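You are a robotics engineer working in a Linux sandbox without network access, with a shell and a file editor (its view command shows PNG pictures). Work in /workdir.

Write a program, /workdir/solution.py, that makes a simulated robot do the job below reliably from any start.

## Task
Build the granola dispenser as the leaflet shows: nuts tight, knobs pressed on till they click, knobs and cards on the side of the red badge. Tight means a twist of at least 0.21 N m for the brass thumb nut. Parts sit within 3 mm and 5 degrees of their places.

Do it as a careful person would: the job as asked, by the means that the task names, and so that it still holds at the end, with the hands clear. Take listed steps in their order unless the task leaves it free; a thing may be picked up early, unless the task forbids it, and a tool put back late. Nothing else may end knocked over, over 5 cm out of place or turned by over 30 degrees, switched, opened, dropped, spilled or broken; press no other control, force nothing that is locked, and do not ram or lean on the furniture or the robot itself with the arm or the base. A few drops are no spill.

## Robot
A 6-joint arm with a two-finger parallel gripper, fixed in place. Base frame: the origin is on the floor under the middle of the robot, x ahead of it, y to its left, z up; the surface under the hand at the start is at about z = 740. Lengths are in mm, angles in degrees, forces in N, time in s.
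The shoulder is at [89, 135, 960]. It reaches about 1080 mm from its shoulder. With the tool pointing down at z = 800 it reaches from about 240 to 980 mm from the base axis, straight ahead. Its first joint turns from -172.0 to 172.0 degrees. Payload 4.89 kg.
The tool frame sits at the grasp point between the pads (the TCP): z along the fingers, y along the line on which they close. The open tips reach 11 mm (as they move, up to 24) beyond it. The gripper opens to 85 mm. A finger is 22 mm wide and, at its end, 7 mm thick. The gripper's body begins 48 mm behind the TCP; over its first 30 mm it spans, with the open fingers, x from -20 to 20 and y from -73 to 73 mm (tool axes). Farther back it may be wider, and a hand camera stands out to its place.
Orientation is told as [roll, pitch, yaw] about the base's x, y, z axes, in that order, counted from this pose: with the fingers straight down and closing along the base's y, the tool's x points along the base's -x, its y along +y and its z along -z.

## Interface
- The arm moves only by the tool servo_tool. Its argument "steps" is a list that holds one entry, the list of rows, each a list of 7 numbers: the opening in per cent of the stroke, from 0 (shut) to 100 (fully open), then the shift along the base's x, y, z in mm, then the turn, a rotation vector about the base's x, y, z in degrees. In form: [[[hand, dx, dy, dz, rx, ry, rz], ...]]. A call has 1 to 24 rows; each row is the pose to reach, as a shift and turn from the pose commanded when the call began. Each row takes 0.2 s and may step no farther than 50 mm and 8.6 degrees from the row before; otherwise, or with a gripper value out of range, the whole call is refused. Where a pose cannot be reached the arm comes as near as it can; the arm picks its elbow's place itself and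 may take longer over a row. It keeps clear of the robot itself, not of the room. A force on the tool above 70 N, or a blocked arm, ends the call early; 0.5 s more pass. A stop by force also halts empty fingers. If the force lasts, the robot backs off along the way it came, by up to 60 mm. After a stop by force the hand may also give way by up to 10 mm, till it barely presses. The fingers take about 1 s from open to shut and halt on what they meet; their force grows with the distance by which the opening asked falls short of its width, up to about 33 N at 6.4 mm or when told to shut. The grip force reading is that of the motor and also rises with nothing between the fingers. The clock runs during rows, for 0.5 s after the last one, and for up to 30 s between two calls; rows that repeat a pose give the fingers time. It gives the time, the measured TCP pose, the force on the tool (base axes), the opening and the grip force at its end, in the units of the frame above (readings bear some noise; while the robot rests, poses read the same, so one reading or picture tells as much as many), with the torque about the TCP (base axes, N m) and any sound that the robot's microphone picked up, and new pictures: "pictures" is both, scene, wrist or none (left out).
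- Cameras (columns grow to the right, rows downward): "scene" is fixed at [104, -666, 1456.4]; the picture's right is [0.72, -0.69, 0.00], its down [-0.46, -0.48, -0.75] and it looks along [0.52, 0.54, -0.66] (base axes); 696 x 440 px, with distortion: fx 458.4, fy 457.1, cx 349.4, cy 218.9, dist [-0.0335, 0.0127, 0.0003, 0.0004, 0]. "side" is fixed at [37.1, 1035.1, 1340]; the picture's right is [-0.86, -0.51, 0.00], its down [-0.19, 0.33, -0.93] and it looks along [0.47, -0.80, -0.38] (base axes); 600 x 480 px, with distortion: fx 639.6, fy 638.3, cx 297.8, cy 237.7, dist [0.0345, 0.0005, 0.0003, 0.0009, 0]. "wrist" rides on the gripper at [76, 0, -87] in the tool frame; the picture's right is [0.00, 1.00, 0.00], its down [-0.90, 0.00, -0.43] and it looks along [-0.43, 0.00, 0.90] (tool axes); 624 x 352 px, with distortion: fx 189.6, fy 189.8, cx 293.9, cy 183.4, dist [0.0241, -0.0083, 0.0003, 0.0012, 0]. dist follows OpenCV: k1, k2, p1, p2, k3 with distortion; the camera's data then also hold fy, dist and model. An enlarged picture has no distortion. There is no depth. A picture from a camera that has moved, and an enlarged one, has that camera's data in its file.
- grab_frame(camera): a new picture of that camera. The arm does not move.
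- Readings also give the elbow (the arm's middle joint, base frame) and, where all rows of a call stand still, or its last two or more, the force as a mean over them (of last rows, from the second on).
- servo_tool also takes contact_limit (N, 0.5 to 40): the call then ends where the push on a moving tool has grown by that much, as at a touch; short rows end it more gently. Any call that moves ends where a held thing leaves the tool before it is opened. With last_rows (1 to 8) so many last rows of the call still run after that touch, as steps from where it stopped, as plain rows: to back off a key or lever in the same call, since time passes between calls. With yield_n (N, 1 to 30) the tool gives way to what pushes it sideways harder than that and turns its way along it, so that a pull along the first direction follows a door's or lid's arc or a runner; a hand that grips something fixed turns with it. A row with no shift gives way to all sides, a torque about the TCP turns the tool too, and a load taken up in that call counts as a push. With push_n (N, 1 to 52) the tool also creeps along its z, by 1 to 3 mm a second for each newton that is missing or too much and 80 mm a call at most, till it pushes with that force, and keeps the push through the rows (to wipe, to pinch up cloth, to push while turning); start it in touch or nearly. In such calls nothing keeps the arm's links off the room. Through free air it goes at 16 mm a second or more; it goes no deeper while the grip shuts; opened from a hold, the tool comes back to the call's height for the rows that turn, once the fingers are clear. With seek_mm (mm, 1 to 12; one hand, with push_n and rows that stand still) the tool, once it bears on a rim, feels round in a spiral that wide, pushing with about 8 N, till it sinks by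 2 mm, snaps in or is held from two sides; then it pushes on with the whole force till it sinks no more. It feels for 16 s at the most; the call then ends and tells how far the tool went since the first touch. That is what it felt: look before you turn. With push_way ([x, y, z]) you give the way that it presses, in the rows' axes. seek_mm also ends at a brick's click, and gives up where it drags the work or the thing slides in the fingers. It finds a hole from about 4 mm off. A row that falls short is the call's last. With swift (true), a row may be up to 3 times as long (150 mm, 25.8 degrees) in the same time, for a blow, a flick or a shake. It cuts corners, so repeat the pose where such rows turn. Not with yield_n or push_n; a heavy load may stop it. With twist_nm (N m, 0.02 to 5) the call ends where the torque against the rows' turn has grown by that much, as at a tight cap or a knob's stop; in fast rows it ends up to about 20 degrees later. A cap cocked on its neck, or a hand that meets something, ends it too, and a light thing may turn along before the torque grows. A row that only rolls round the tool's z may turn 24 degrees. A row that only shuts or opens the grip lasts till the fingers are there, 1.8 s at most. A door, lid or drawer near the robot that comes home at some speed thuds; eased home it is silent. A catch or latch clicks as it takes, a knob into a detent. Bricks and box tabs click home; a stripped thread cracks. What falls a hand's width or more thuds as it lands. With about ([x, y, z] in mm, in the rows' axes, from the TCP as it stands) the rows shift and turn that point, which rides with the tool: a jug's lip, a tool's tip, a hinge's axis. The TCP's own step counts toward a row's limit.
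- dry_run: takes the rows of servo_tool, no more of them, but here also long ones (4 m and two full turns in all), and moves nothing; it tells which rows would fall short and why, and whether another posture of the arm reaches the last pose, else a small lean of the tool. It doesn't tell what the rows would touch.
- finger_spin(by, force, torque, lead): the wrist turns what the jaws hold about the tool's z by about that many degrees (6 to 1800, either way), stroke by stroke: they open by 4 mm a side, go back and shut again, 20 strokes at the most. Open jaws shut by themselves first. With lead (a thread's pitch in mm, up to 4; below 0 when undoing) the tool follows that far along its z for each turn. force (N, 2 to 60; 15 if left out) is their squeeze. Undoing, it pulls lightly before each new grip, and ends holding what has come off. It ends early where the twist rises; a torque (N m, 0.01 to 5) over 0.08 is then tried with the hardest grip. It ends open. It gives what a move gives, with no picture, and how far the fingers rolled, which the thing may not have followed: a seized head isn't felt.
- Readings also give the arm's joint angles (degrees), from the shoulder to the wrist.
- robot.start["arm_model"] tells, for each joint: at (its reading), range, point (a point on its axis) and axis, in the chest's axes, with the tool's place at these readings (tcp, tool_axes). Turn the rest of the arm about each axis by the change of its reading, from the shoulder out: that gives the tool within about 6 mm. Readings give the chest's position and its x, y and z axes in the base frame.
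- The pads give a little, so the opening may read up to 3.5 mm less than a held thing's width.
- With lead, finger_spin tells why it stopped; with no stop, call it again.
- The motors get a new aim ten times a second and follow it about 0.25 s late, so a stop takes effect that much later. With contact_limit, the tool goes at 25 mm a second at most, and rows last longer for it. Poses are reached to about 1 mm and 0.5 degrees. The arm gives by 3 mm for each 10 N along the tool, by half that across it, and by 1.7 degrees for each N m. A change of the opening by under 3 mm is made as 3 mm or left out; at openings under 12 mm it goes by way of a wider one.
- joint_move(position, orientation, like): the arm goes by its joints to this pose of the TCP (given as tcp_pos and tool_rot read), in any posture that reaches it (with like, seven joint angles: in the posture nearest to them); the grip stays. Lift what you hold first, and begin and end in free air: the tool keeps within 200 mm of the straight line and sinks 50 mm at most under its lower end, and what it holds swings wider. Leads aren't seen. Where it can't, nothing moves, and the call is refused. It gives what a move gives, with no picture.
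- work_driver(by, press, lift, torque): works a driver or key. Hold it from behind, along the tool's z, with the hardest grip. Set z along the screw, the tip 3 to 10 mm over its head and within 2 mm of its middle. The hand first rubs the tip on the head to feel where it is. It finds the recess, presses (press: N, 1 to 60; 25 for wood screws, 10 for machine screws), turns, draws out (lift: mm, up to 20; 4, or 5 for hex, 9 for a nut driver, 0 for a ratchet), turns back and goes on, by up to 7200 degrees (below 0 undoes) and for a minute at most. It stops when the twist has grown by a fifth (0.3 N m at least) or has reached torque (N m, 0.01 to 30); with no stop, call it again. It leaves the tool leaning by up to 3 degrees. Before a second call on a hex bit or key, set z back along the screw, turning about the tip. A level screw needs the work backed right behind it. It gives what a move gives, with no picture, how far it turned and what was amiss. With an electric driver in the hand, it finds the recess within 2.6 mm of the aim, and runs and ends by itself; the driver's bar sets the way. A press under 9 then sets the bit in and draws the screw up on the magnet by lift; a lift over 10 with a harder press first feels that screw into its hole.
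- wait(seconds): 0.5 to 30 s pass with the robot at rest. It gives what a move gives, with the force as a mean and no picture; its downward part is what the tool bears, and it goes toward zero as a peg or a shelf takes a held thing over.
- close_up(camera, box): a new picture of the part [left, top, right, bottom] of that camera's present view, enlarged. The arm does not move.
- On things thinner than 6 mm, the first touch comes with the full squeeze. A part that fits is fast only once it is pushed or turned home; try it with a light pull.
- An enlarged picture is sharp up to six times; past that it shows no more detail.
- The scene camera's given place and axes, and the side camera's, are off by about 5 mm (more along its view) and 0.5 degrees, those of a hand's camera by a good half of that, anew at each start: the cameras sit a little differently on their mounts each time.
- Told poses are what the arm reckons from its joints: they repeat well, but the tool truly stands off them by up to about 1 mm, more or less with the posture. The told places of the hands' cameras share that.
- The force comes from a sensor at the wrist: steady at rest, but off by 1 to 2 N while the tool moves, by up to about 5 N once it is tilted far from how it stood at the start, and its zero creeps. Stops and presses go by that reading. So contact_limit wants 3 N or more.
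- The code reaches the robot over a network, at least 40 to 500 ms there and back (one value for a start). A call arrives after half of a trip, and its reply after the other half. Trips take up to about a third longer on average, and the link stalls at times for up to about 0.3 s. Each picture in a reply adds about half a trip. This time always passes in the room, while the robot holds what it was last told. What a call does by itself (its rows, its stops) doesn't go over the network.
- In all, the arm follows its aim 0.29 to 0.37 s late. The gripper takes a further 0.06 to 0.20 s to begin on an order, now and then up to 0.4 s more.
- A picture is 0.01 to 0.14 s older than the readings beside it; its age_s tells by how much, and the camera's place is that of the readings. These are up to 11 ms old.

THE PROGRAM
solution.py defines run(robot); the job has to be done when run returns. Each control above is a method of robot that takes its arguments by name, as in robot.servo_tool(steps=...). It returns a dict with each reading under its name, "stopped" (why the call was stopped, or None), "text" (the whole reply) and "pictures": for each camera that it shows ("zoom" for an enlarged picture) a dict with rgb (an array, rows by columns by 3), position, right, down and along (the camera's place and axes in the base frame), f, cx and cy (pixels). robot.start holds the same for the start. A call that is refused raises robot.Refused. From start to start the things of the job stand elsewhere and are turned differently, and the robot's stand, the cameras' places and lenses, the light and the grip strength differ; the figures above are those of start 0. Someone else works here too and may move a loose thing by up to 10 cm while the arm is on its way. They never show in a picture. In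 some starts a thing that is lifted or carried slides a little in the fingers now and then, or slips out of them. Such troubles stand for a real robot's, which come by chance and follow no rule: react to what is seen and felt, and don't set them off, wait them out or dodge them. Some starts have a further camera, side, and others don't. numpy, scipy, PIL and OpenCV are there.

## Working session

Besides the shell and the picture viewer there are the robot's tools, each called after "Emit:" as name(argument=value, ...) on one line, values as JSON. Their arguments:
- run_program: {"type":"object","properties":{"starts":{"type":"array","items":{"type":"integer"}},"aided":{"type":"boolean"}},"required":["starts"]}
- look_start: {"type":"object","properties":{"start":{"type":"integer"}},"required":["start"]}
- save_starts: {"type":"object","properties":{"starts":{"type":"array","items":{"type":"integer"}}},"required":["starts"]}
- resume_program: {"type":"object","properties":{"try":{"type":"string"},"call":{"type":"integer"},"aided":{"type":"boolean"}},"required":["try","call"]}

Start 0 reads:
t: 0.0
tcp_pos: [513.7, 40.7, 1083.1]
tool_rot: [0.0, 0.0, 0.0]
ft_force: [0.0, 0.0, 0.0]
moment: [0.0, 0.0, 0.0]
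width: 85.2
finger_force: 0.0
joint angles: [-12.0, -7.1, 0.0, 105.4, 98.3, 90.0, -12.0]
elbow: [10.1, 18.0, 1381.9]
chest position: [-0.1, -0.1, 959.9]
chest axes: [[1.0, 0.0, 0.0], [0.0, 1.0, 0.0], [0.0, 0.0, 1.0]]
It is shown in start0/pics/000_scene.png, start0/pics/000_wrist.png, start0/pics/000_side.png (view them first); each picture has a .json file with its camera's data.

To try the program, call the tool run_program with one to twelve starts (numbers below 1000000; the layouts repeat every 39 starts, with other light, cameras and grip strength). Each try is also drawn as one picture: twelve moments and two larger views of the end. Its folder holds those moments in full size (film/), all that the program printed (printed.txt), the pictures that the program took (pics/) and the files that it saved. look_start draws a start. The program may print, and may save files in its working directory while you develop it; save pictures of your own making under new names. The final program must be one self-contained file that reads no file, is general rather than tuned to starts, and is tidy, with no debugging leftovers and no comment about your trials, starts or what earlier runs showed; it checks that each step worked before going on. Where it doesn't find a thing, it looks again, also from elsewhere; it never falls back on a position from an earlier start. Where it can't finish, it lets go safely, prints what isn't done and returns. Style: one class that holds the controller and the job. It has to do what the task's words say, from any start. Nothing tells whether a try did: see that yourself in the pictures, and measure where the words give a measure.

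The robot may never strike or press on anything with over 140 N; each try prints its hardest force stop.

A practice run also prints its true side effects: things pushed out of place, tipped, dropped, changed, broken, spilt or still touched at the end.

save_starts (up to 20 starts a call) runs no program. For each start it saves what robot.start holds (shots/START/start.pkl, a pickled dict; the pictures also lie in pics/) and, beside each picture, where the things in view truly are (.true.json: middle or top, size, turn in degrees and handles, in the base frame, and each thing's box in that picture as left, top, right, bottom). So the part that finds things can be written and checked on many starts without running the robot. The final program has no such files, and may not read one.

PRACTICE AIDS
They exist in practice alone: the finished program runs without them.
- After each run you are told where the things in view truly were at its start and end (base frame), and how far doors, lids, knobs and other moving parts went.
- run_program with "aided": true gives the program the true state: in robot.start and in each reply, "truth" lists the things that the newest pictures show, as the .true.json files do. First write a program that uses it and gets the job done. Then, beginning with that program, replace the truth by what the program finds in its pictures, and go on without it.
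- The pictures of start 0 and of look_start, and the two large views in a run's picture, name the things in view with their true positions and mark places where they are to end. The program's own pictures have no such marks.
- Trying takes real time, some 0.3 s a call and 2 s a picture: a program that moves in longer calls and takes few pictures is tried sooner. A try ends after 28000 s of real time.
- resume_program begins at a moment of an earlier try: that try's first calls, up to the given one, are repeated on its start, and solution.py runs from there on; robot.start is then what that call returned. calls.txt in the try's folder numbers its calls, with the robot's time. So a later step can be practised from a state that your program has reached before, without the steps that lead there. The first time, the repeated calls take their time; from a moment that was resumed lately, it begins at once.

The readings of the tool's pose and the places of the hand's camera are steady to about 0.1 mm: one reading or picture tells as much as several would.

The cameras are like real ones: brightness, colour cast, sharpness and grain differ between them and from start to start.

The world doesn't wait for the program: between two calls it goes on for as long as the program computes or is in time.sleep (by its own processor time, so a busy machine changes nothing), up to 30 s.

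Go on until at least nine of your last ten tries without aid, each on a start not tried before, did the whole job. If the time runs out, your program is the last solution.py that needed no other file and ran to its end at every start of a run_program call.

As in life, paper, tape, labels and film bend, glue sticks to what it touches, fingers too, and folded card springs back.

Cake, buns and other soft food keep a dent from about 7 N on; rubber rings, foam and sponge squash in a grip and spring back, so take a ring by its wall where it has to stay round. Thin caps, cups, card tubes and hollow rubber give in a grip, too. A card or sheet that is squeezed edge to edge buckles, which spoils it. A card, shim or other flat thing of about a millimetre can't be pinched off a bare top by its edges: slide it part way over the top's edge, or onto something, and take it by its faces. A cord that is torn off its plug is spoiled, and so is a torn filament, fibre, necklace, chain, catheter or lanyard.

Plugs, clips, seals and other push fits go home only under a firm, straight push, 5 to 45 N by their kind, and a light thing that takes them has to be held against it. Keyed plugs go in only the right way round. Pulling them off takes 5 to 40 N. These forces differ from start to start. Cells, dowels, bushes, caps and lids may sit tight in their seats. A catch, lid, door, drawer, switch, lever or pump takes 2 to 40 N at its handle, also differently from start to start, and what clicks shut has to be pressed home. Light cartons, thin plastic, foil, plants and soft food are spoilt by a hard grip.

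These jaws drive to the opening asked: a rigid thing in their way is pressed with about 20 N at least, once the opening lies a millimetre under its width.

```bash
cd /workdir; ls -laR . | head -50; cat start0/pics/*.json; nproc; python3 -V; pip list 2>/dev/null | head -50
```

```text
.:
total 16
drwxr-xr-x  4 agent agent 4096 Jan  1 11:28 .
drwxr-xr-x 22 root  root  4096 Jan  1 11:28 ..
drwxr-xr-x  2 agent agent 4096 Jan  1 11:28 pics
drwxr-xr-x  3 agent agent 4096 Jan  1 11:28 start0

./pics:
total 8
drwxr-xr-x 2 agent agent 4096 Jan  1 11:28 .
drwxr-xr-x 4 agent agent 4096 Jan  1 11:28 ..

./start0:
total 12
drwxr-xr-x 3 agent agent 4096 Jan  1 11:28 .
drwxr-xr-x 4 agent agent 4096 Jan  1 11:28 ..
drwxr-xr-x 2 agent agent 4096 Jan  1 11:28 pics

./start0/pics:
total 1164
drwxr-xr-x 2 agent agent   4096 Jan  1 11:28 .
drwxr-xr-x 3 agent agent   4096 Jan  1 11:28 ..
-rw-r--r-- 1 agent agent    274 Jan  1  1970 000_scene.json
-rw-r--r-- 1 agent agent 430148 Jan  1  1970 000_scene.png
-rw-r--r-- 1 agent agent    274 Jan  1  1970 000_side.json
-rw-r--r-- 1 agent agent 427576 Jan  1  1970 000_side.png
-rw-r--r-- 1 agent agent    271 Jan  1  1970 000_wrist.json
-rw-r--r-- 1 agent agent 306844 Jan  1  1970 000_wrist.png
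{"position": [104.0, -666.0, 1456.4], "right": [0.7224, -0.6914, 0.0], "down": [-0.4565, -0.477, -0.7511], "along": [0.5193, 0.5426, -0.6602], "f": 458.4, "cx": 349.4, "cy": 218.9, "fy": 457.1, "dist": [-0.0335, 0.0127, 0.0003, 0.0004, 0], "model": "radial", "age_s": 0.108}{"position": [37.1, 1035.1, 1340.0], "right": [-0.8627, -0.5058, 0.0], "down": [-0.1909, 0.3255, -0.9261], "along": [0.4684, -0.7989, -0.3774], "f": 639.6, "cx": 297.8, "cy": 237.7, "fy": 638.3, "dist": [0.0345, 0.0005, 0.0003, 0.0009, 0], "model": "radial", "age_s": 0.114}{"position": [437.9, 41.0, 1170.3], "right": [-0.0011, 1.0, -0.001], "down": [0.9034, 0.0014, 0.4288], "along": [0.4288, -0.0005, -0.9034], "f": 189.6, "cx": 293.9, "cy": 183.4, "fy": 189.8, "dist": [0.0241, -0.0083, 0.0003, 0.0012, 0], "model": "radial", "age_s": 0.042}2
Python 3.13.15
```

View /workdir/start0/pics/000_scene.png

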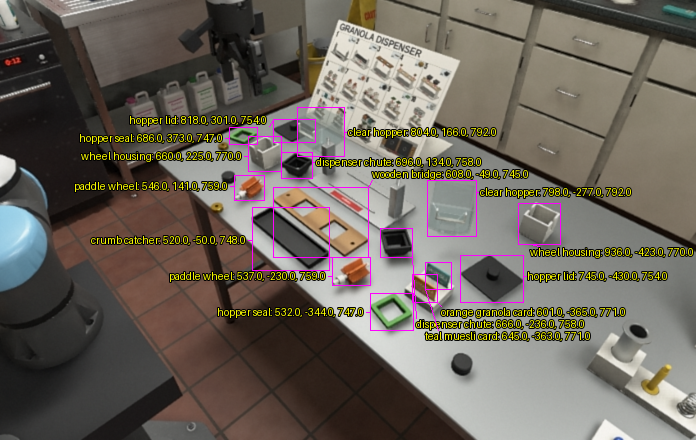

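View /workdir/start0/pics/000_wrist.png

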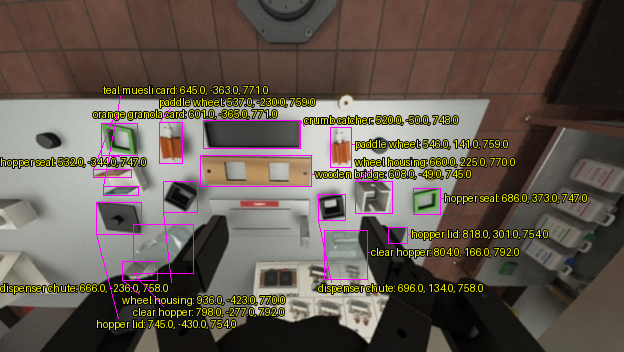

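View /workdir/start0/pics/000_side.png

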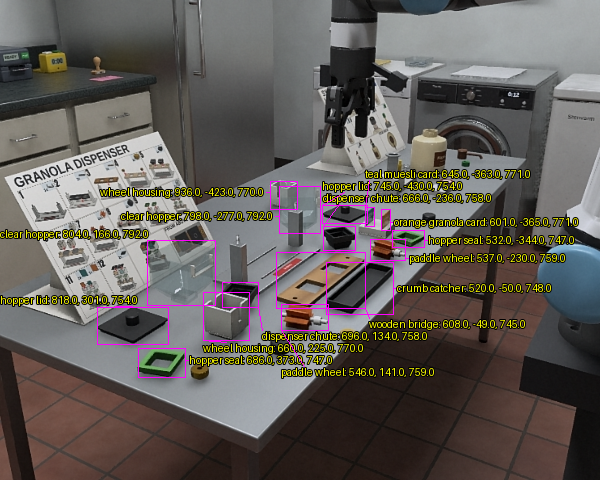

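Emit:
save_starts(starts=[0,1,2,3,4,5,6,7,8,9,10,11,12,13,14,15,16,17,18,19])

```text
shots/0: start.pkl, pics/000_scene.true.json, pics/000_wrist.true.json, pics/000_side.true.json
shots/1: start.pkl, pics/000_scene.true.json, pics/000_wrist.true.json, pics/000_side.true.json
shots/2: start.pkl, pics/000_scene.true.json, pics/000_wrist.true.json, pics/000_side.true.json
shots/3: start.pkl, pics/000_scene.true.json, pics/000_wrist.true.json, pics/000_side.true.json
shots/4: start.pkl, pics/000_scene.true.json, pics/000_wrist.true.json, pics/000_side.true.json
shots/5: start.pkl, pics/000_scene.true.json, pics/000_wrist.true.json, pics/000_side.true.json
shots/6: start.pkl, pics/000_scene.true.json, pics/000_wrist.true.json, pics/000_side.true.json
shots/7: start.pkl, pics/000_scene.true.json, pics/000_wrist.true.json, pics/000_side.true.json
shots/8: start.pkl, pics/000_scene.true.json, pics/000_wrist.true.json, pics/000_side.true.json
shots/9: start.pkl, pics/000_scene.true.json, pics/000_wrist.true.json, pics/000_side.true.json
shots/10: start.pkl, pics/000_scene.true.json, pics/000_wrist.true.json, pics/000_side.true.json
shots/11: start.pkl, pics/000_scene.true.json, pics/000_wrist.true.json, pics/000_side.true.json
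shots/12: start.pkl, pics/000_scene.true.json, pics/000_wrist.true.json, pics/000_side.true.json
shots/13: start.pkl, pics/000_scene.true.json, pics/000_wrist.true.json, pics/000_side.true.json
shots/14: start.pkl, pics/000_scene.true.json, pics/000_wrist.true.json, pics/000_side.true.json
shots/15: start.pkl, pics/000_scene.true.json, pics/000_wrist.true.json, pics/000_side.true.json
shots/16: start.pkl, pics/000_scene.true.json, pics/000_wrist.true.json, pics/000_side.true.json
shots/17: start.pkl, pics/000_scene.true.json, pics/000_wrist.true.json, pics/000_side.true.json
shots/18: start.pkl, pics/000_scene.true.json, pics/000_wrist.true.json, pics/000_side.true.json
shots/19: start.pkl, pics/000_scene.true.json, pics/000_wrist.true.json, pics/000_side.true.json
```

Emit:
look_start(start=1)

```text
t: 0.0
tcp_pos: [504.4, 287.1, 1043.0]
tool_rot: [0.0, 0.0, 0.0]
ft_force: [0.0, 0.0, 0.0]
moment: [0.0, 0.0, 0.0]
width: 85.0
finger_force: 0.1
joint angles: [18.2, 4.4, 0.0, 100.2, 104.6, 90.0, 18.2]
elbow: [88.9, 17.0, 1384.1]
chest position: [-0.3, 0.0, 959.9]
chest axes: [[1.0, 0.0, 0.0], [0.0, 1.0, 0.0], [0.0, 0.0, 1.0]]
pictures: runs/002_start1/pics/000_scene.png, runs/002_start1/pics/000_wrist.png, runs/002_start1/pics/000_side.png
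```

```bash
cd /workdir; ls; ls shots/0 shots/0/pics; cat shots/0/pics/000_scene.true.json; python3 -c "
import pickle
d=pickle.load(open('shots/0/start.pkl','rb'))
for k,v in d.items():
    if k=='pictures':
        for c,p in v.items(): print(c,{a:(b.shape if a=='rgb' else b) for a,b in p.items()})
    else: print(k,v)
"
```

```text
pics
runs
shots
start0
shots/0:
pics
start.pkl

shots/0/pics:
000_scene.json
000_scene.png
000_scene.true.json
000_side.json
000_side.png
000_side.true.json
000_wrist.json
000_wrist.png
000_wrist.true.json
{"time_s": 0.0, "things": [{"name": "crumb catcher", "centre": [520.0, -50.0, 748.0], "size": [205.0, 58.0, 17.0], "yaw": -90.0, "tilt": 0, "foot_top_z": [740.0, 757.0], "box": [252, 207, 329, 270]}, {"name": "wooden bridge", "centre": [608.0, -49.0, 745.0], "size": [256.0, 72.0, 10.0], "yaw": -91.0, "tilt": 0, "foot_top_z": [740.0, 750.0], "box": [273, 187, 368, 257]}, {"name": "dispenser chute", "centre": [696.0, 134.0, 758.0], "size": [58.0, 58.0, 36.0], "yaw": -77.0, "tilt": 0, "foot_top_z": [740.0, 776.0], "box": [281, 152, 312, 178]}, {"name": "wheel housing", "centre": [660.0, 225.0, 770.0], "size": [58.0, 58.0, 61.0], "yaw": -88.0, "tilt": 0, "foot_top_z": [740.0, 801.0], "box": [248, 136, 281, 171]}, {"name": "hopper seal", "centre": [686.0, 373.0, 747.0], "size": [58.0, 58.0, 15.0], "yaw": 106.0, "tilt": 0, "foot_top_z": [740.0, 755.0], "box": [229, 127, 257, 144]}, {"name": "clear hopper", "centre": [804.0, 166.0, 792.0], "size": [92.0, 100.0, 104.0], "yaw": -88.0, "tilt": 0, "foot_top_z": [740.0, 844.0], "box": [297, 107, 344, 156]}, {"name": "hopper lid", "centre": [818.0, 301.0, 754.0], "size": [91.0, 91.0, 29.0], "yaw": -91.0, "tilt": 0, "foot_top_z": [740.0, 769.0], "box": [273, 119, 315, 142]}, {"name": "paddle wheel",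 "centre": [546.0, 141.0, 759.0], "size": [42.0, 38.0, 88.0], "yaw": -79.0, "tilt": 90, "foot_top_z": [740.0, 778.0], "box": [234, 175, 264, 200]}, {"name": "orange granola card", "centre": [601.0, -365.0, 771.0], "size": [53.0, 3.0, 52.0], "yaw": -87.0, "tilt": 0, "foot_top_z": [745.0, 797.0], "box": [412, 274, 437, 302]}, {"name": "dispenser chute", "centre": [666.0, -236.0, 758.0], "size": [58.0, 58.0, 36.0], "yaw": -126.0, "tilt": 0, "foot_top_z": [740.0, 776.0], "box": [380, 228, 412, 257]}, {"name": "wheel housing", "centre": [936.0, -423.0, 770.0], "size": [58.0, 58.0, 61.0], "yaw": -177.0, "tilt": 0, "foot_top_z": [740.0, 801.0], "box": [518, 203, 560, 244]}, {"name": "hopper seal", "centre": [532.0, -344.0, 747.0], "size": [58.0, 58.0, 15.0], "yaw": 78.0, "tilt": 0, "foot_top_z": [740.0, 755.0], "box": [370, 293, 413, 330]}, {"name": "clear hopper", "centre": [798.0, -277.0, 792.0], "size": [92.0, 100.0, 104.0], "yaw": -58.0, "tilt": 0, "foot_top_z": [740.0, 844.0], "box": [427, 180, 476, 236]}, {"name": "hopper lid", "centre": [745.0, -430.0, 754.0], "size": [91.0, 91.0, 29.0], "yaw": -98.0, "tilt": 0, "foot_top_z": [740.0, 769.0], "box": [460, 255, 523, 302]}, {"name": "paddle wheel", "centre": [537.0, -230.0, 759.0], "size": [42.0, 38.0, 88.0], "yaw": -98.0, "tilt": 90, "foot_top_z": [740.0, 778.0], "box": [332, 257, 370, 285]}, {"name": "teal muesli card", "centre": [645.0, -363.0, 771.0], "size": [53.0, 3.0, 52.0], "yaw": -87.0, "tilt": 0, "foot_top_z": [745.0, 797.0], "box": [425, 262, 451, 289]}]}stopped None
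text t: 0.0
tcp_pos: [513.7, 40.7, 1083.1]
tool_rot: [0.0, 0.0, 0.0]
ft_force: [0.0, 0.0, 0.0]
moment: [0.0, 0.0, 0.0]
width: 85.2
finger_force: 0.0
joint angles: [-12.0, -7.1, 0.0, 105.4, 98.3, 90.0, -12.0]
elbow: [10.1, 18.0, 1381.9]
chest position: [-0.1, -0.1, 959.9]
chest axes: [[1.0, 0.0, 0.0], [0.0, 1.0, 0.0], [0.0, 0.0, 1.0]]
t 0.0
tcp_pos [513.7, 40.7, 1083.1]
tool_rot [0.0, 0.0, 0.0]
ft_force [0.0, 0.0, 0.0]
moment [0.0, 0.0, 0.0]
width 85.2
finger_force 0.0
joint angles [-12.0, -7.1, 0.0, 105.4, 98.3, 90.0, -12.0]
elbow [10.1, 18.0, 1381.9]
chest position [-0.1, -0.1, 959.9]
chest axes [[1.0, 0.0, 0.0], [0.0, 1.0, 0.0], [0.0, 0.0, 1.0]]
scene {'position': array([ 104. , -666. , 1456.4]), 'right': array([ 0.7224, -0.6914,  0.    ]), 'down': array([-0.4565, -0.477 , -0.7511]), 'along': array([ 0.5193,  0.5426, -0.6602]), 'f': 458.4, 'cx': 349.4, 'cy': 218.9, 'fy': 457.1, 'dist': array([-0.0335,  0.0127,  0.0003,  0.0004,  0.    ]), 'model': 'radial', 'age_s': 0.108, 'rgb': (440, 696, 3)}
wrist {'position': array([ 437.9,   41. , 1170.3]), 'right': array([-0.0011,  1.    , -0.001 ]), 'down': array([0.9034, 0.0014, 0.4288]), 'along': array([ 4.288e-01, -5.000e-04, -9.034e-01]), 'f': 189.6, 'cx': 293.9, 'cy': 183.4, 'fy': 189.8, 'dist': array([ 0.0241, -0.0083,  0.0003,  0.0012,  0.    ]), 'model': 'radial', 'age_s': 0.042, 'rgb': (352, 624, 3)}
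side {'position': array([  37.1, 1035.1, 1340. ]), 'right': array([-0.8627, -0.5058,  0.    ]), 'down': array([-0.1909,  0.3255, -0.9261]), 'along': array([ 0.4684, -0.7989, -0.3774]), 'f': 639.6, 'cx': 297.8, 'cy': 237.7, 'fy': 638.3, 'dist': array([0.0345, 0.0005, 0.0003, 0.0009, 0.    ]), 'model': 'radial', 'age_s': 0.114, 'rgb': (480, 600, 3)}
arm_model {'at': [-12.02, -7.08, 0.0, 105.37, 98.28, 89.98, -12.04], 'range': [[-170.0, 170.0], [-95.0, 112.0], [0.0, 0.0], [2.0, 164.0], [-66.0, 273.0], [-170.0, 170.0], [-175.0, 175.0]], 'point': [[60.0, 0.0, 0.0], [88.7, 135.0, 0.0], [88.7, 135.0, 0.0], [10.2, 17.8, 421.8], [389.6, -63.0, 365.2], [416.1, 61.2, 365.2], [513.8, 40.4, 265.2]], 'axis': [[0.0, 0.0, 1.0], [0.2082, 0.9781, 0.0], [0.0, 0.0, 0.0], [0.2082, 0.9781, 0.0], [-0.2082, -0.9781, 0.0], [-0.9781, 0.2082, 0.0002], [-0.0001, 0.0003, -1.0]], 'slides': [False, False, False, False, False, False, False], 'tcp': [513.8, 40.5, 123.2], 'tool_axes': [[-1.0, -0.0004, 0.0001], [-0.0004, 1.0, 0.0003], [-0.0001, 0.0003, -1.0]]}
```

View /workdir/runs/002_start1/pics/000_scene.png

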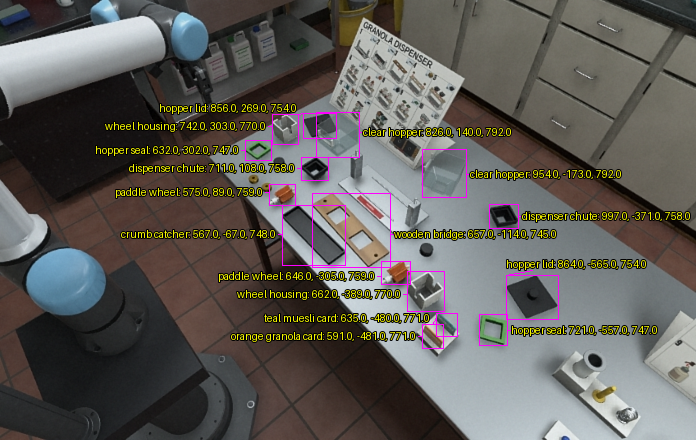

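```bash
cd /workdir; cat shots/0/pics/000_wrist.true.json | python3 -c "
import json,sys
for t in json.load(sys.stdin)['things']: print(t)
"; cat shots/0/pics/000_side.true.json | python3 -c "
import json,sys
for t in json.load(sys.stdin)['things']: print(t['name'])
"
cat > solution.py <<'E'
import numpy as np
from PIL import Image
def run(robot):
    def z(cam, box, name):
        r = robot.close_up(camera=cam, box=box)
        p = r['pictures']['zoom']
        print(name, {k:(v.shape if k=='rgb' else v) for k,v in p.items()})
        Image.fromarray(p['rgb']).save(name+'.png')
    z('scene',[315,15,465,165],'leaf_scene')
    z('side',[0,125,200,325],'leaf_side')
    z('scene',[240,130,420,280],'stand_scene')
    z('side',[180,190,420,380],'stand_side')
    z('wrist',[190,100,400,260],'stand_wrist')
    r = robot.joint_move(position=[640,-50,1000], orientation=[0,-40,0])
    print(r['text'])
    r = robot.grab_frame(camera='wrist')
    print(r['text'])
E
```

```text
{'name': 'crumb catcher', 'centre': [520.0, -50.0, 748.0], 'size': [205.0, 58.0, 17.0], 'yaw': -90.0, 'tilt': 0, 'foot_top_z': [740.0, 757.0], 'box': [203, 120, 300, 148]}
{'name': 'wooden bridge', 'centre': [608.0, -49.0, 745.0], 'size': [256.0, 72.0, 10.0], 'yaw': -91.0, 'tilt': 0, 'foot_top_z': [740.0, 750.0], 'box': [200, 155, 311, 186]}
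{'name': 'dispenser chute', 'centre': [696.0, 134.0, 758.0], 'size': [58.0, 58.0, 36.0], 'yaw': -77.0, 'tilt': 0, 'foot_top_z': [740.0, 776.0], 'box': [318, 194, 345, 220]}
{'name': 'wheel housing', 'centre': [660.0, 225.0, 770.0], 'size': [58.0, 58.0, 61.0], 'yaw': -88.0, 'tilt': 0, 'foot_top_z': [740.0, 801.0], 'box': [355, 181, 392, 213]}
{'name': 'hopper seal', 'centre': [686.0, 373.0, 747.0], 'size': [58.0, 58.0, 15.0], 'yaw': 106.0, 'tilt': 0, 'foot_top_z': [740.0, 755.0], 'box': [413, 188, 440, 214]}
{'name': 'clear hopper', 'centre': [804.0, 166.0, 792.0], 'size': [92.0, 100.0, 104.0], 'yaw': -88.0, 'tilt': 0, 'foot_top_z': [740.0, 844.0], 'box': [324, 230, 367, 279]}
{'name': 'hopper lid', 'centre': [818.0, 301.0, 754.0], 'size': [91.0, 91.0, 29.0], 'yaw': -91.0, 'tilt': 0, 'foot_top_z': [740.0, 769.0], 'box': [388, 227, 407, 243]}
{'name': 'paddle wheel', 'centre': [546.0, 141.0, 759.0], 'size': [42.0, 38.0, 88.0], 'yaw': -79.0, 'tilt': 90, 'foot_top_z': [740.0, 778.0], 'box': [330, 127, 351, 167]}
{'name': 'orange granola card', 'centre': [601.0, -365.0, 771.0], 'size': [53.0, 3.0, 52.0], 'yaw': -87.0, 'tilt': 0, 'foot_top_z': [745.0, 797.0], 'box': [93, 169, 131, 177]}
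{'name': 'dispenser chute', 'centre': [666.0, -236.0, 758.0], 'size': [58.0, 58.0, 36.0], 'yaw': -126.0, 'tilt': 0, 'foot_top_z': [740.0, 776.0], 'box': [163, 181, 197, 212]}
{'name': 'wheel housing', 'centre': [936.0, -423.0, 770.0], 'size': [58.0, 58.0, 61.0], 'yaw': -177.0, 'tilt': 0, 'foot_top_z': [740.0, 801.0], 'box': [122, 261, 157, 280]}
{'name': 'hopper seal', 'centre': [532.0, -344.0, 747.0], 'size': [58.0, 58.0, 15.0], 'yaw': 78.0, 'tilt': 0, 'foot_top_z': [740.0, 755.0], 'box': [101, 123, 137, 155]}
{'name': 'clear hopper', 'centre': [798.0, -277.0, 792.0], 'size': [92.0, 100.0, 104.0], 'yaw': -58.0, 'tilt': 0, 'foot_top_z': [740.0, 844.0], 'box': [133, 224, 193, 273]}
{'name': 'hopper lid', 'centre': [745.0, -430.0, 754.0], 'size': [91.0, 91.0, 29.0], 'yaw': -98.0, 'tilt': 0, 'foot_top_z': [740.0, 769.0], 'box': [96, 202, 141, 234]}
{'name': 'paddle wheel', 'centre': [537.0, -230.0, 759.0], 'size': [42.0, 38.0, 88.0], 'yaw': -98.0, 'tilt': 90, 'foot_top_z': [740.0, 778.0], 'box': [159, 122, 182, 163]}
{'name': 'teal muesli card', 'centre': [645.0, -363.0, 771.0], 'size': [53.0, 3.0, 52.0], 'yaw': -87.0, 'tilt': 0, 'foot_top_z': [745.0, 797.0], 'box': [103, 186, 138, 195]}
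crumb catcher
wooden bridge
dispenser chute
wheel housing
hopper seal
clear hopper
hopper lid
paddle wheel
orange granola card
dispenser chute
wheel housing
hopper seal
clear hopper
hopper lid
paddle wheel
teal muesli card
```

Emit:
run_program(starts=[0], aided=true)

```text
start 0: the program ran to its end; ended at 4 s after 7 calls; force stops 0; side effects: none; picture: runs/003_start0/film.png
truly, at the start (base frame, mm): crumb catcher middle [520.0, -50.0, 748.0], turned -90.0 degrees; wooden bridge middle [608.0, -49.0, 745.0], turned -91.0 degrees; dispenser chute middle [696.0, 134.0, 758.0], turned -77.0 degrees; wheel housing middle [660.0, 225.0, 770.0], turned -88.0 degrees; hopper seal middle [686.0, 373.0, 747.0], turned 106.0 degrees; clear hopper middle [804.0, 166.0, 792.0], turned -88.0 degrees; hopper lid middle [818.0, 301.0, 754.0], turned -91.0 degrees; paddle wheel middle [546.0, 141.0, 759.0], turned -79.0 degrees; orange granola card middle [601.0, -365.0, 771.0], turned -87.0 degrees; dispenser chute middle [666.0, -236.0, 758.0], turned -126.0 degrees; wheel housing middle [936.0, -423.0, 770.0], turned -177.0 degrees; hopper seal middle [532.0, -344.0, 747.0], turned 78.0 degrees; clear hopper middle [798.0, -277.0, 792.0], turned -58.0 degrees; hopper lid middle [745.0, -430.0, 754.0], turned -98.0 degrees; paddle wheel middle [537.0, -230.0, 759.0], turned -98.0 degrees; teal muesli card middle [645.0, -363.0, 771.0], turned -87.0 degrees
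truly, at the end (base frame, mm): crumb catcher middle [520.0, -50.0, 748.0], turned -90.0 degrees; wooden bridge middle [608.0, -49.0, 745.0], turned -91.0 degrees; dispenser chute middle [696.0, 134.0, 758.0], turned -77.0 degrees; wheel housing middle [660.0, 225.0, 770.0], turned -88.0 degrees; hopper seal middle [686.0, 373.0, 747.0], turned 106.0 degrees; clear hopper middle [804.0, 166.0, 792.0], turned -88.0 degrees; hopper lid middle [818.0, 301.0, 754.0], turned -91.0 degrees; paddle wheel middle [546.0, 141.0, 759.0], turned -79.0 degrees; orange granola card middle [601.0, -365.0, 771.0], turned -87.0 degrees; dispenser chute middle [666.0, -236.0, 758.0], turned -126.0 degrees; wheel housing middle [936.0, -423.0, 770.0], turned -177.0 degrees; hopper seal middle [532.0, -344.0, 747.0], turned 78.0 degrees; clear hopper middle [798.0, -277.0, 792.0], turned -58.0 degrees; hopper lid middle [745.0, -430.0, 754.0], turned -98.0 degrees; paddle wheel middle [537.0, -230.0, 759.0], turned -98.0 degrees; teal muesli card middle [645.0, -363.0, 771.0], turned -87.0 degrees
leaf_scene {'position': array([ 104. , -666. , 1456.4]), 'right': array([ 0.7224, -0.6914,  0.    ]), 'down': array([-0.4565, -0.477 , -0.7511]), 'along': array([ 0.5193,  0.5426, -0.6602]), 'f': 1327.7, 'cx': 229.4, 'cy': 597.2, 'age_s': 0.064, 'rgb': (441, 696, 3)}
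leaf_side {'position': array([  37.1, 1035.1, 1340. ]), 'right': array([-0.8627, -0.5058,  0.    ]), 'down': array([-0.1909,  0.3255, -0.9261]), 'along': array([ 0.4684, -0.7989, -0.3774]), 'f': 1530.5, 'cx': 726.0, 'cy': 269.7, 'age_s': 0.114, 'rgb': (479, 600, 3)}
stand_scene {'position': array([ 104. , -666. , 1456.4]), 'right': array([ 0.7224, -0.6914,  0.    ]), 'down': array([-0.4565, -0.477 , -0.7511]), 'along': array([ 0.5193,  0.5426, -0.6602]), 'f': 1338.6, 'cx': 404.9, 'cy': 261.1, 'age_s': 0.084, 'rgb': (441, 696, 3)}
stand_side {'position': array([  37.1, 1035.1, 1340. ]), 'right': array([-0.8627, -0.5058,  0.    ]), 'down': array([-0.1909,  0.3255, -0.9261]), 'along': array([ 0.4684, -0.7989, -0.3774]), 'f': 1601.6, 'cx': 294.6, 'cy': 120.9, 'age_s': 0.103, 'rgb': (479, 600, 3)}
stand_wrist {'position': array([ 437.9,   41. , 1170.3]), 'right': array([-0.001,  1.   , -0.001]), 'down': array([0.9034, 0.0014, 0.4288]), 'along': array([ 4.288e-01, -5.000e-04, -9.034e-01]), 'f': 417.1, 'cx': 310.0, 'cy': 182.4, 'age_s': 0.048, 'rgb': (350, 624, 3)}
t: 4.1
tcp_pos: [640.0, -50.0, 1000.4]
tool_rot: [-0.1, -40.0, -0.2]
ft_force: [-0.8, 0.7, -1.4]
moment: [-0.15, -0.18, -0.08]
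width: 85.2
finger_force: 0.1
joint angles: [-24.9, 4.3, 0.0, 127.0, 168.6, 74.5, -19.4]
elbow: [91.9, -6.9, 1384.1]
chest position: [-0.1, -0.1, 959.9]
chest axes: [[1.0, 0.0, 0.0], [0.0, 1.0, 0.0], [0.0, 0.0, 1.0]]
taken
```

```bash
cd /workdir; ls -R runs/003_start0; cat runs/003_start0/calls.txt
```

```text
runs/003_start0:
calls.txt
film
film.png
leaf_scene.png
leaf_side.png
pics
printed.txt
solution.py
stand_scene.png
stand_side.png
stand_wrist.png

runs/003_start0/film:
00_0s.png
01_0s.png
02_0s.png
03_0s.png
04_0s.png
05_0s.png
06_4s.png
07_4s.png
08_4s.png
09_4s.png
10_4s.png
11_4s.png

runs/003_start0/pics:
000_scene.json
000_scene.png
000_side.json
000_side.png
000_wrist.json
000_wrist.png
001_zoom.json
001_zoom.png
002_zoom.json
002_zoom.png
003_zoom.json
003_zoom.png
004_zoom.json
004_zoom.png
005_zoom.json
005_zoom.png
007_wrist.json
007_wrist.png
1 0.1 s close_up
2 0.4 s close_up
3 0.7 s close_up
4 1.2 s close_up
5 1.5 s close_up
6 4.1 s joint_move
7 4.2 s grab_frame
```

View /workdir/runs/003_start0/leaf_scene.png

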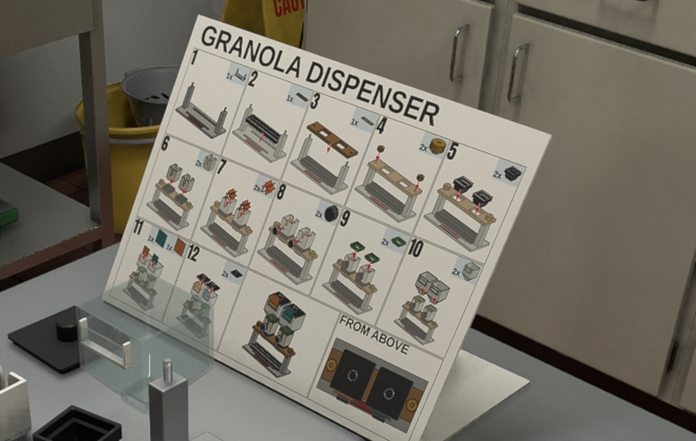

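View /workdir/runs/003_start0/stand_scene.png

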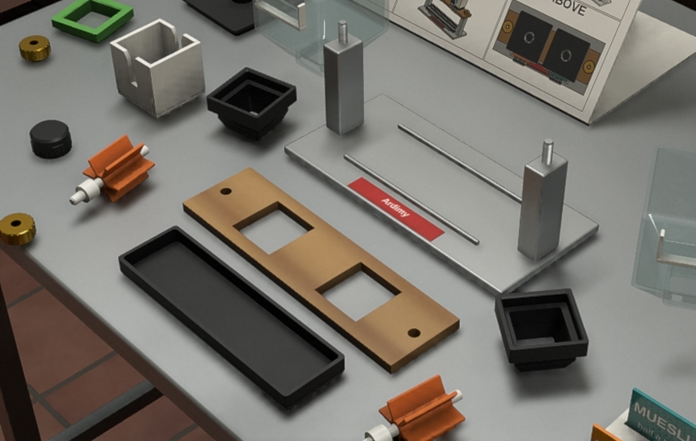

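View /workdir/runs/003_start0/stand_side.png

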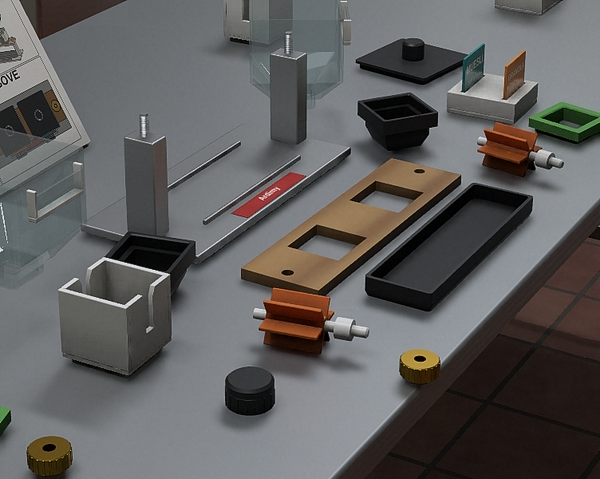

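```bash
cd /workdir; cat > solution.py <<'E'
import numpy as np
from PIL import Image
def run(robot):
    def z(cam, box, name):
        r = robot.close_up(camera=cam, box=box)
        p = r['pictures']['zoom']
        Image.fromarray(p['rgb'][::-1,::-1] if cam=='wrist' else p['rgb']).save(name+'.png')
    r = robot.joint_move(position=[760,-40,950], orientation=[0,-20,0])
    print(r['text'])
    r = robot.grab_frame(camera='wrist')
    Image.fromarray(r['pictures']['wrist']['rgb']).save('w.png')
    r = robot.joint_move(position=[760,-40,890], orientation=[0,-50,0])
    print(r['text'])
    r = robot.grab_frame(camera='wrist')
    Image.fromarray(r['pictures']['wrist']['rgb']).save('w2.png')
    r = robot.joint_move(position=[800,-40,1020], orientation=[0,-50,0])
    print(r['text'])
    r = robot.grab_frame(camera='wrist')
    Image.fromarray(r['pictures']['wrist']['rgb']).save('w3.png')
E
```

```text
(no output)
```

Emit:
run_program(starts=[0])

```text
start 0: the program ran to its end; ended at 6 s after 6 calls; force stops 0; side effects: none; picture: runs/004_start0/film.png
truly, at the start (base frame, mm): crumb catcher middle [520.0, -50.0, 748.0], turned -90.0 degrees; wooden bridge middle [608.0, -49.0, 745.0], turned -91.0 degrees; dispenser chute middle [696.0, 134.0, 758.0], turned -77.0 degrees; wheel housing middle [660.0, 225.0, 770.0], turned -88.0 degrees; hopper seal middle [686.0, 373.0, 747.0], turned 106.0 degrees; clear hopper middle [804.0, 166.0, 792.0], turned -88.0 degrees; hopper lid middle [818.0, 301.0, 754.0], turned -91.0 degrees; paddle wheel middle [546.0, 141.0, 759.0], turned -79.0 degrees; orange granola card middle [601.0, -365.0, 771.0], turned -87.0 degrees; dispenser chute middle [666.0, -236.0, 758.0], turned -126.0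 degrees; wheel housing middle [936.0, -423.0, 770.0], turned -177.0 degrees; hopper seal middle [532.0, -344.0, 747.0], turned 78.0 degrees; clear hopper middle [798.0, -277.0, 792.0], turned -58.0 degrees; hopper lid middle [745.0, -430.0, 754.0], turned -98.0 degrees; paddle wheel middle [537.0, -230.0, 759.0], turned -98.0 degrees; teal muesli card middle [645.0, -363.0, 771.0], turned -87.0 degrees
truly, at the end (base frame, mm): crumb catcher middle [520.0, -50.0, 748.0], turned -90.0 degrees; wooden bridge middle [608.0, -49.0, 745.0], turned -91.0 degrees; dispenser chute middle [696.0, 134.0, 758.0], turned -77.0 degrees; wheel housing middle [660.0, 225.0, 770.0], turned -88.0 degrees; hopper seal middle [686.0, 373.0, 747.0], turned 106.0 degrees; clear hopper middle [804.0, 166.0, 792.0], turned -88.0 degrees; hopper lid middle [818.0, 301.0, 754.0], turned -91.0 degrees; paddle wheel middle [546.0, 141.0, 759.0], turned -79.0 degrees; orange granola card middle [601.0, -365.0, 771.0], turned -87.0 degrees; dispenser chute middle [666.0, -236.0, 758.0], turned -126.0 degrees; wheel housing middle [936.0, -423.0, 770.0], turned -177.0 degrees; hopper seal middle [532.0, -344.0, 747.0], turned 78.0 degrees; clear hopper middle [798.0, -277.0, 792.0], turned -58.0 degrees; hopper lid middle [745.0, -430.0, 754.0], turned -98.0 degrees; paddle wheel middle [537.0, -230.0, 759.0], turned -98.0 degrees; teal muesli card middle [645.0, -363.0, 771.0], turned -87.0 degrees
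t: 1.8
tcp_pos: [760.1, -40.1, 949.9]
tool_rot: [0.3, -19.8, 0.0]
ft_force: [-0.2, 0.6, -0.8]
moment: [-0.12, -0.06, -0.01]
width: 85.2
finger_force: 0.1
joint angles: [-16.3, 24.3, 0.0, 96.8, 140.0, 84.3, -15.4]
elbow: [229.9, -41.9, 1347.1]
chest position: [0.0, -0.1, 959.9]
chest axes: [[1.0, -0.0001, 0.0], [0.0001, 1.0, 0.0], [0.0, 0.0, 1.0]]
t: 4.2
tcp_pos: [759.9, -39.7, 889.5]
tool_rot: [-0.2, -49.9, 0.2]
ft_force: [-0.1, 0.6, -1.6]
moment: [-0.12, -0.16, -0.06]
width: 85.2
finger_force: 0.0
joint angles: [-19.4, 34.1, 0.0, 116.3, 198.7, 75.3, -12.9]
elbow: [287.0, -73.2, 1312.0]
chest position: [-0.1, -0.1, 959.9]
chest axes: [[1.0, 0.0, 0.0], [0.0, 1.0, 0.0], [0.0, 0.0, 1.0]]
t: 5.9
tcp_pos: [800.0, -40.3, 1020.5]
tool_rot: [-0.2, -49.7, 0.2]
ft_force: [-0.4, 0.5, -2.3]
moment: [-0.11, -0.23, -0.04]
width: 85.2
finger_force: 0.0
joint angles: [-18.1, 23.5, 0.0, 105.6, 177.5, 76.4, -12.0]
elbow: [222.9, -45.9, 1350.0]
chest position: [-0.1, -0.1, 959.9]
chest axes: [[1.0, 0.0, 0.0], [0.0, 1.0, 0.0], [0.0, 0.0, 1.0]]
```

```bash
cd /workdir/runs/004_start0; python3 -c "
from PIL import Image
ims=[Image.open(n) for n in ['w.png','w2.png','w3.png']]
o=Image.new('RGB',(624,352*3))
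for i,m in enumerate(ims): o.paste(m,(0,352*i))
o.save('/tmp/a.png')"
```

```text
(no output)
```

View /tmp/a.png

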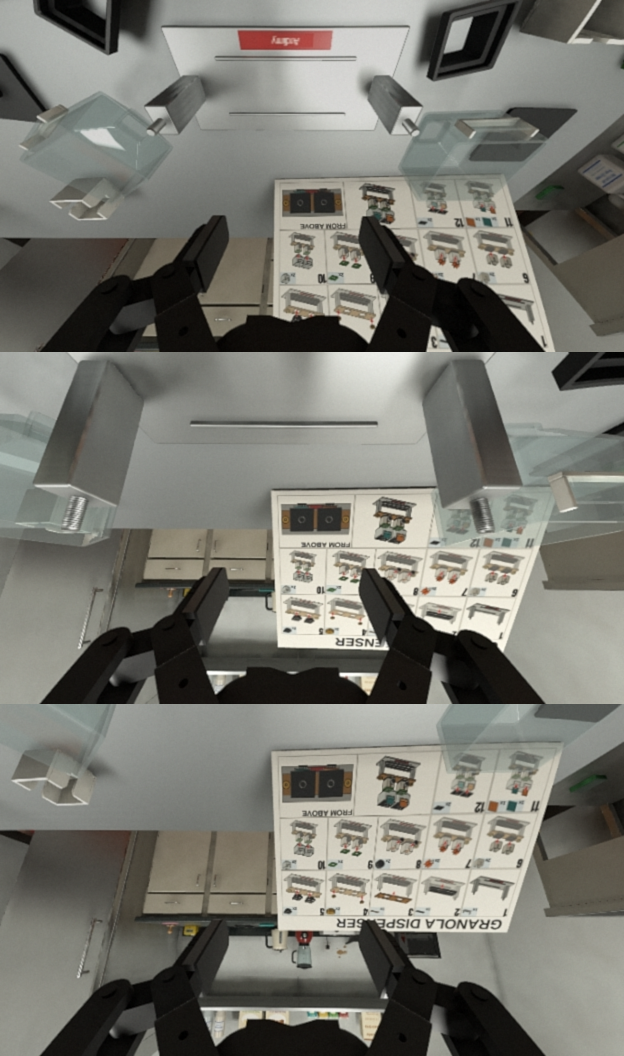

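```bash
cd /workdir; cat > solution.py <<'E'
import numpy as np
from PIL import Image
def run(robot):
    def z(cam, box, name):
        r = robot.close_up(camera=cam, box=box)
        p = r['pictures']['zoom']
        Image.fromarray(p['rgb'][::-1,::-1] if cam=='wrist' else p['rgb']).save(name+'.png')
    r = robot.joint_move(position=[800,-40,1020], orientation=[0,-50,0])
    r = robot.joint_move(position=[880,60,990], orientation=[0,-50,0])
    r = robot.grab_frame(camera='wrist')
    Image.fromarray(r['pictures']['wrist']['rgb']).save('w3.png')
    k=0
    for y in (0,60,120,180):
        for x in (120,220,320,420):
            z('wrist',[x,y,x+125,y+70],'z_%d_%d'%(y,x))
E
```

```text
(no output)
```

Emit:
run_program(starts=[0])

```text
start 0: the program ran to its end; ended at 9 s after 19 calls; force stops 0; side effects: none; picture: runs/005_start0/film.png
truly, at the start (base frame, mm): crumb catcher middle [520.0, -50.0, 748.0], turned -90.0 degrees; wooden bridge middle [608.0, -49.0, 745.0], turned -91.0 degrees; dispenser chute middle [696.0, 134.0, 758.0], turned -77.0 degrees; wheel housing middle [660.0, 225.0, 770.0], turned -88.0 degrees; hopper seal middle [686.0, 373.0, 747.0], turned 106.0 degrees; clear hopper middle [804.0, 166.0, 792.0], turned -88.0 degrees; hopper lid middle [818.0, 301.0, 754.0], turned -91.0 degrees; paddle wheel middle [546.0, 141.0, 759.0], turned -79.0 degrees; orange granola card middle [601.0, -365.0, 771.0], turned -87.0 degrees; dispenser chute middle [666.0, -236.0, 758.0], turned -126.0 degrees; wheel housing middle [936.0, -423.0, 770.0], turned -177.0 degrees; hopper seal middle [532.0, -344.0, 747.0], turned 78.0 degrees; clear hopper middle [798.0, -277.0, 792.0], turned -58.0 degrees; hopper lid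 middle [745.0, -430.0, 754.0], turned -98.0 degrees; paddle wheel middle [537.0, -230.0, 759.0], turned -98.0 degrees; teal muesli card middle [645.0, -363.0, 771.0], turned -87.0 degrees
truly, at the end (base frame, mm): crumb catcher middle [520.0, -50.0, 748.0], turned -90.0 degrees; wooden bridge middle [608.0, -49.0, 745.0], turned -91.0 degrees; dispenser chute middle [696.0, 134.0, 758.0], turned -77.0 degrees; wheel housing middle [660.0, 225.0, 770.0], turned -88.0 degrees; hopper seal middle [686.0, 373.0, 747.0], turned 106.0 degrees; clear hopper middle [804.0, 166.0, 792.0], turned -88.0 degrees; hopper lid middle [818.0, 301.0, 754.0], turned -91.0 degrees; paddle wheel middle [546.0, 141.0, 759.0], turned -79.0 degrees; orange granola card middle [601.0, -365.0, 771.0], turned -87.0 degrees; dispenser chute middle [666.0, -236.0, 758.0], turned -126.0 degrees; wheel housing middle [936.0, -423.0, 770.0], turned -177.0 degrees; hopper seal middle [532.0, -344.0, 747.0], turned 78.0 degrees; clear hopper middle [798.0, -277.0, 792.0], turned -58.0 degrees; hopper lid middle [745.0, -430.0, 754.0], turned -98.0 degrees; paddle wheel middle [537.0, -230.0, 759.0], turned -98.0 degrees; teal muesli card middle [645.0, -363.0, 771.0], turned -87.0 degrees
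```

```bash
cd /workdir/runs/005_start0; python3 -c "
from PIL import Image
for nm,ys in (('a',(180,120)),('b',(60,0))):
  o=Image.new('RGB',(624*3,352*2))
  for j,y in enumerate(ys):
    for i,x in enumerate((320,220,120)):
        o.paste(Image.open('z_%d_%d.png'%(y,x)),(624*i,352*j))
  o.save('/tmp/%s.png'%nm)"
```

```text
(no output)
```

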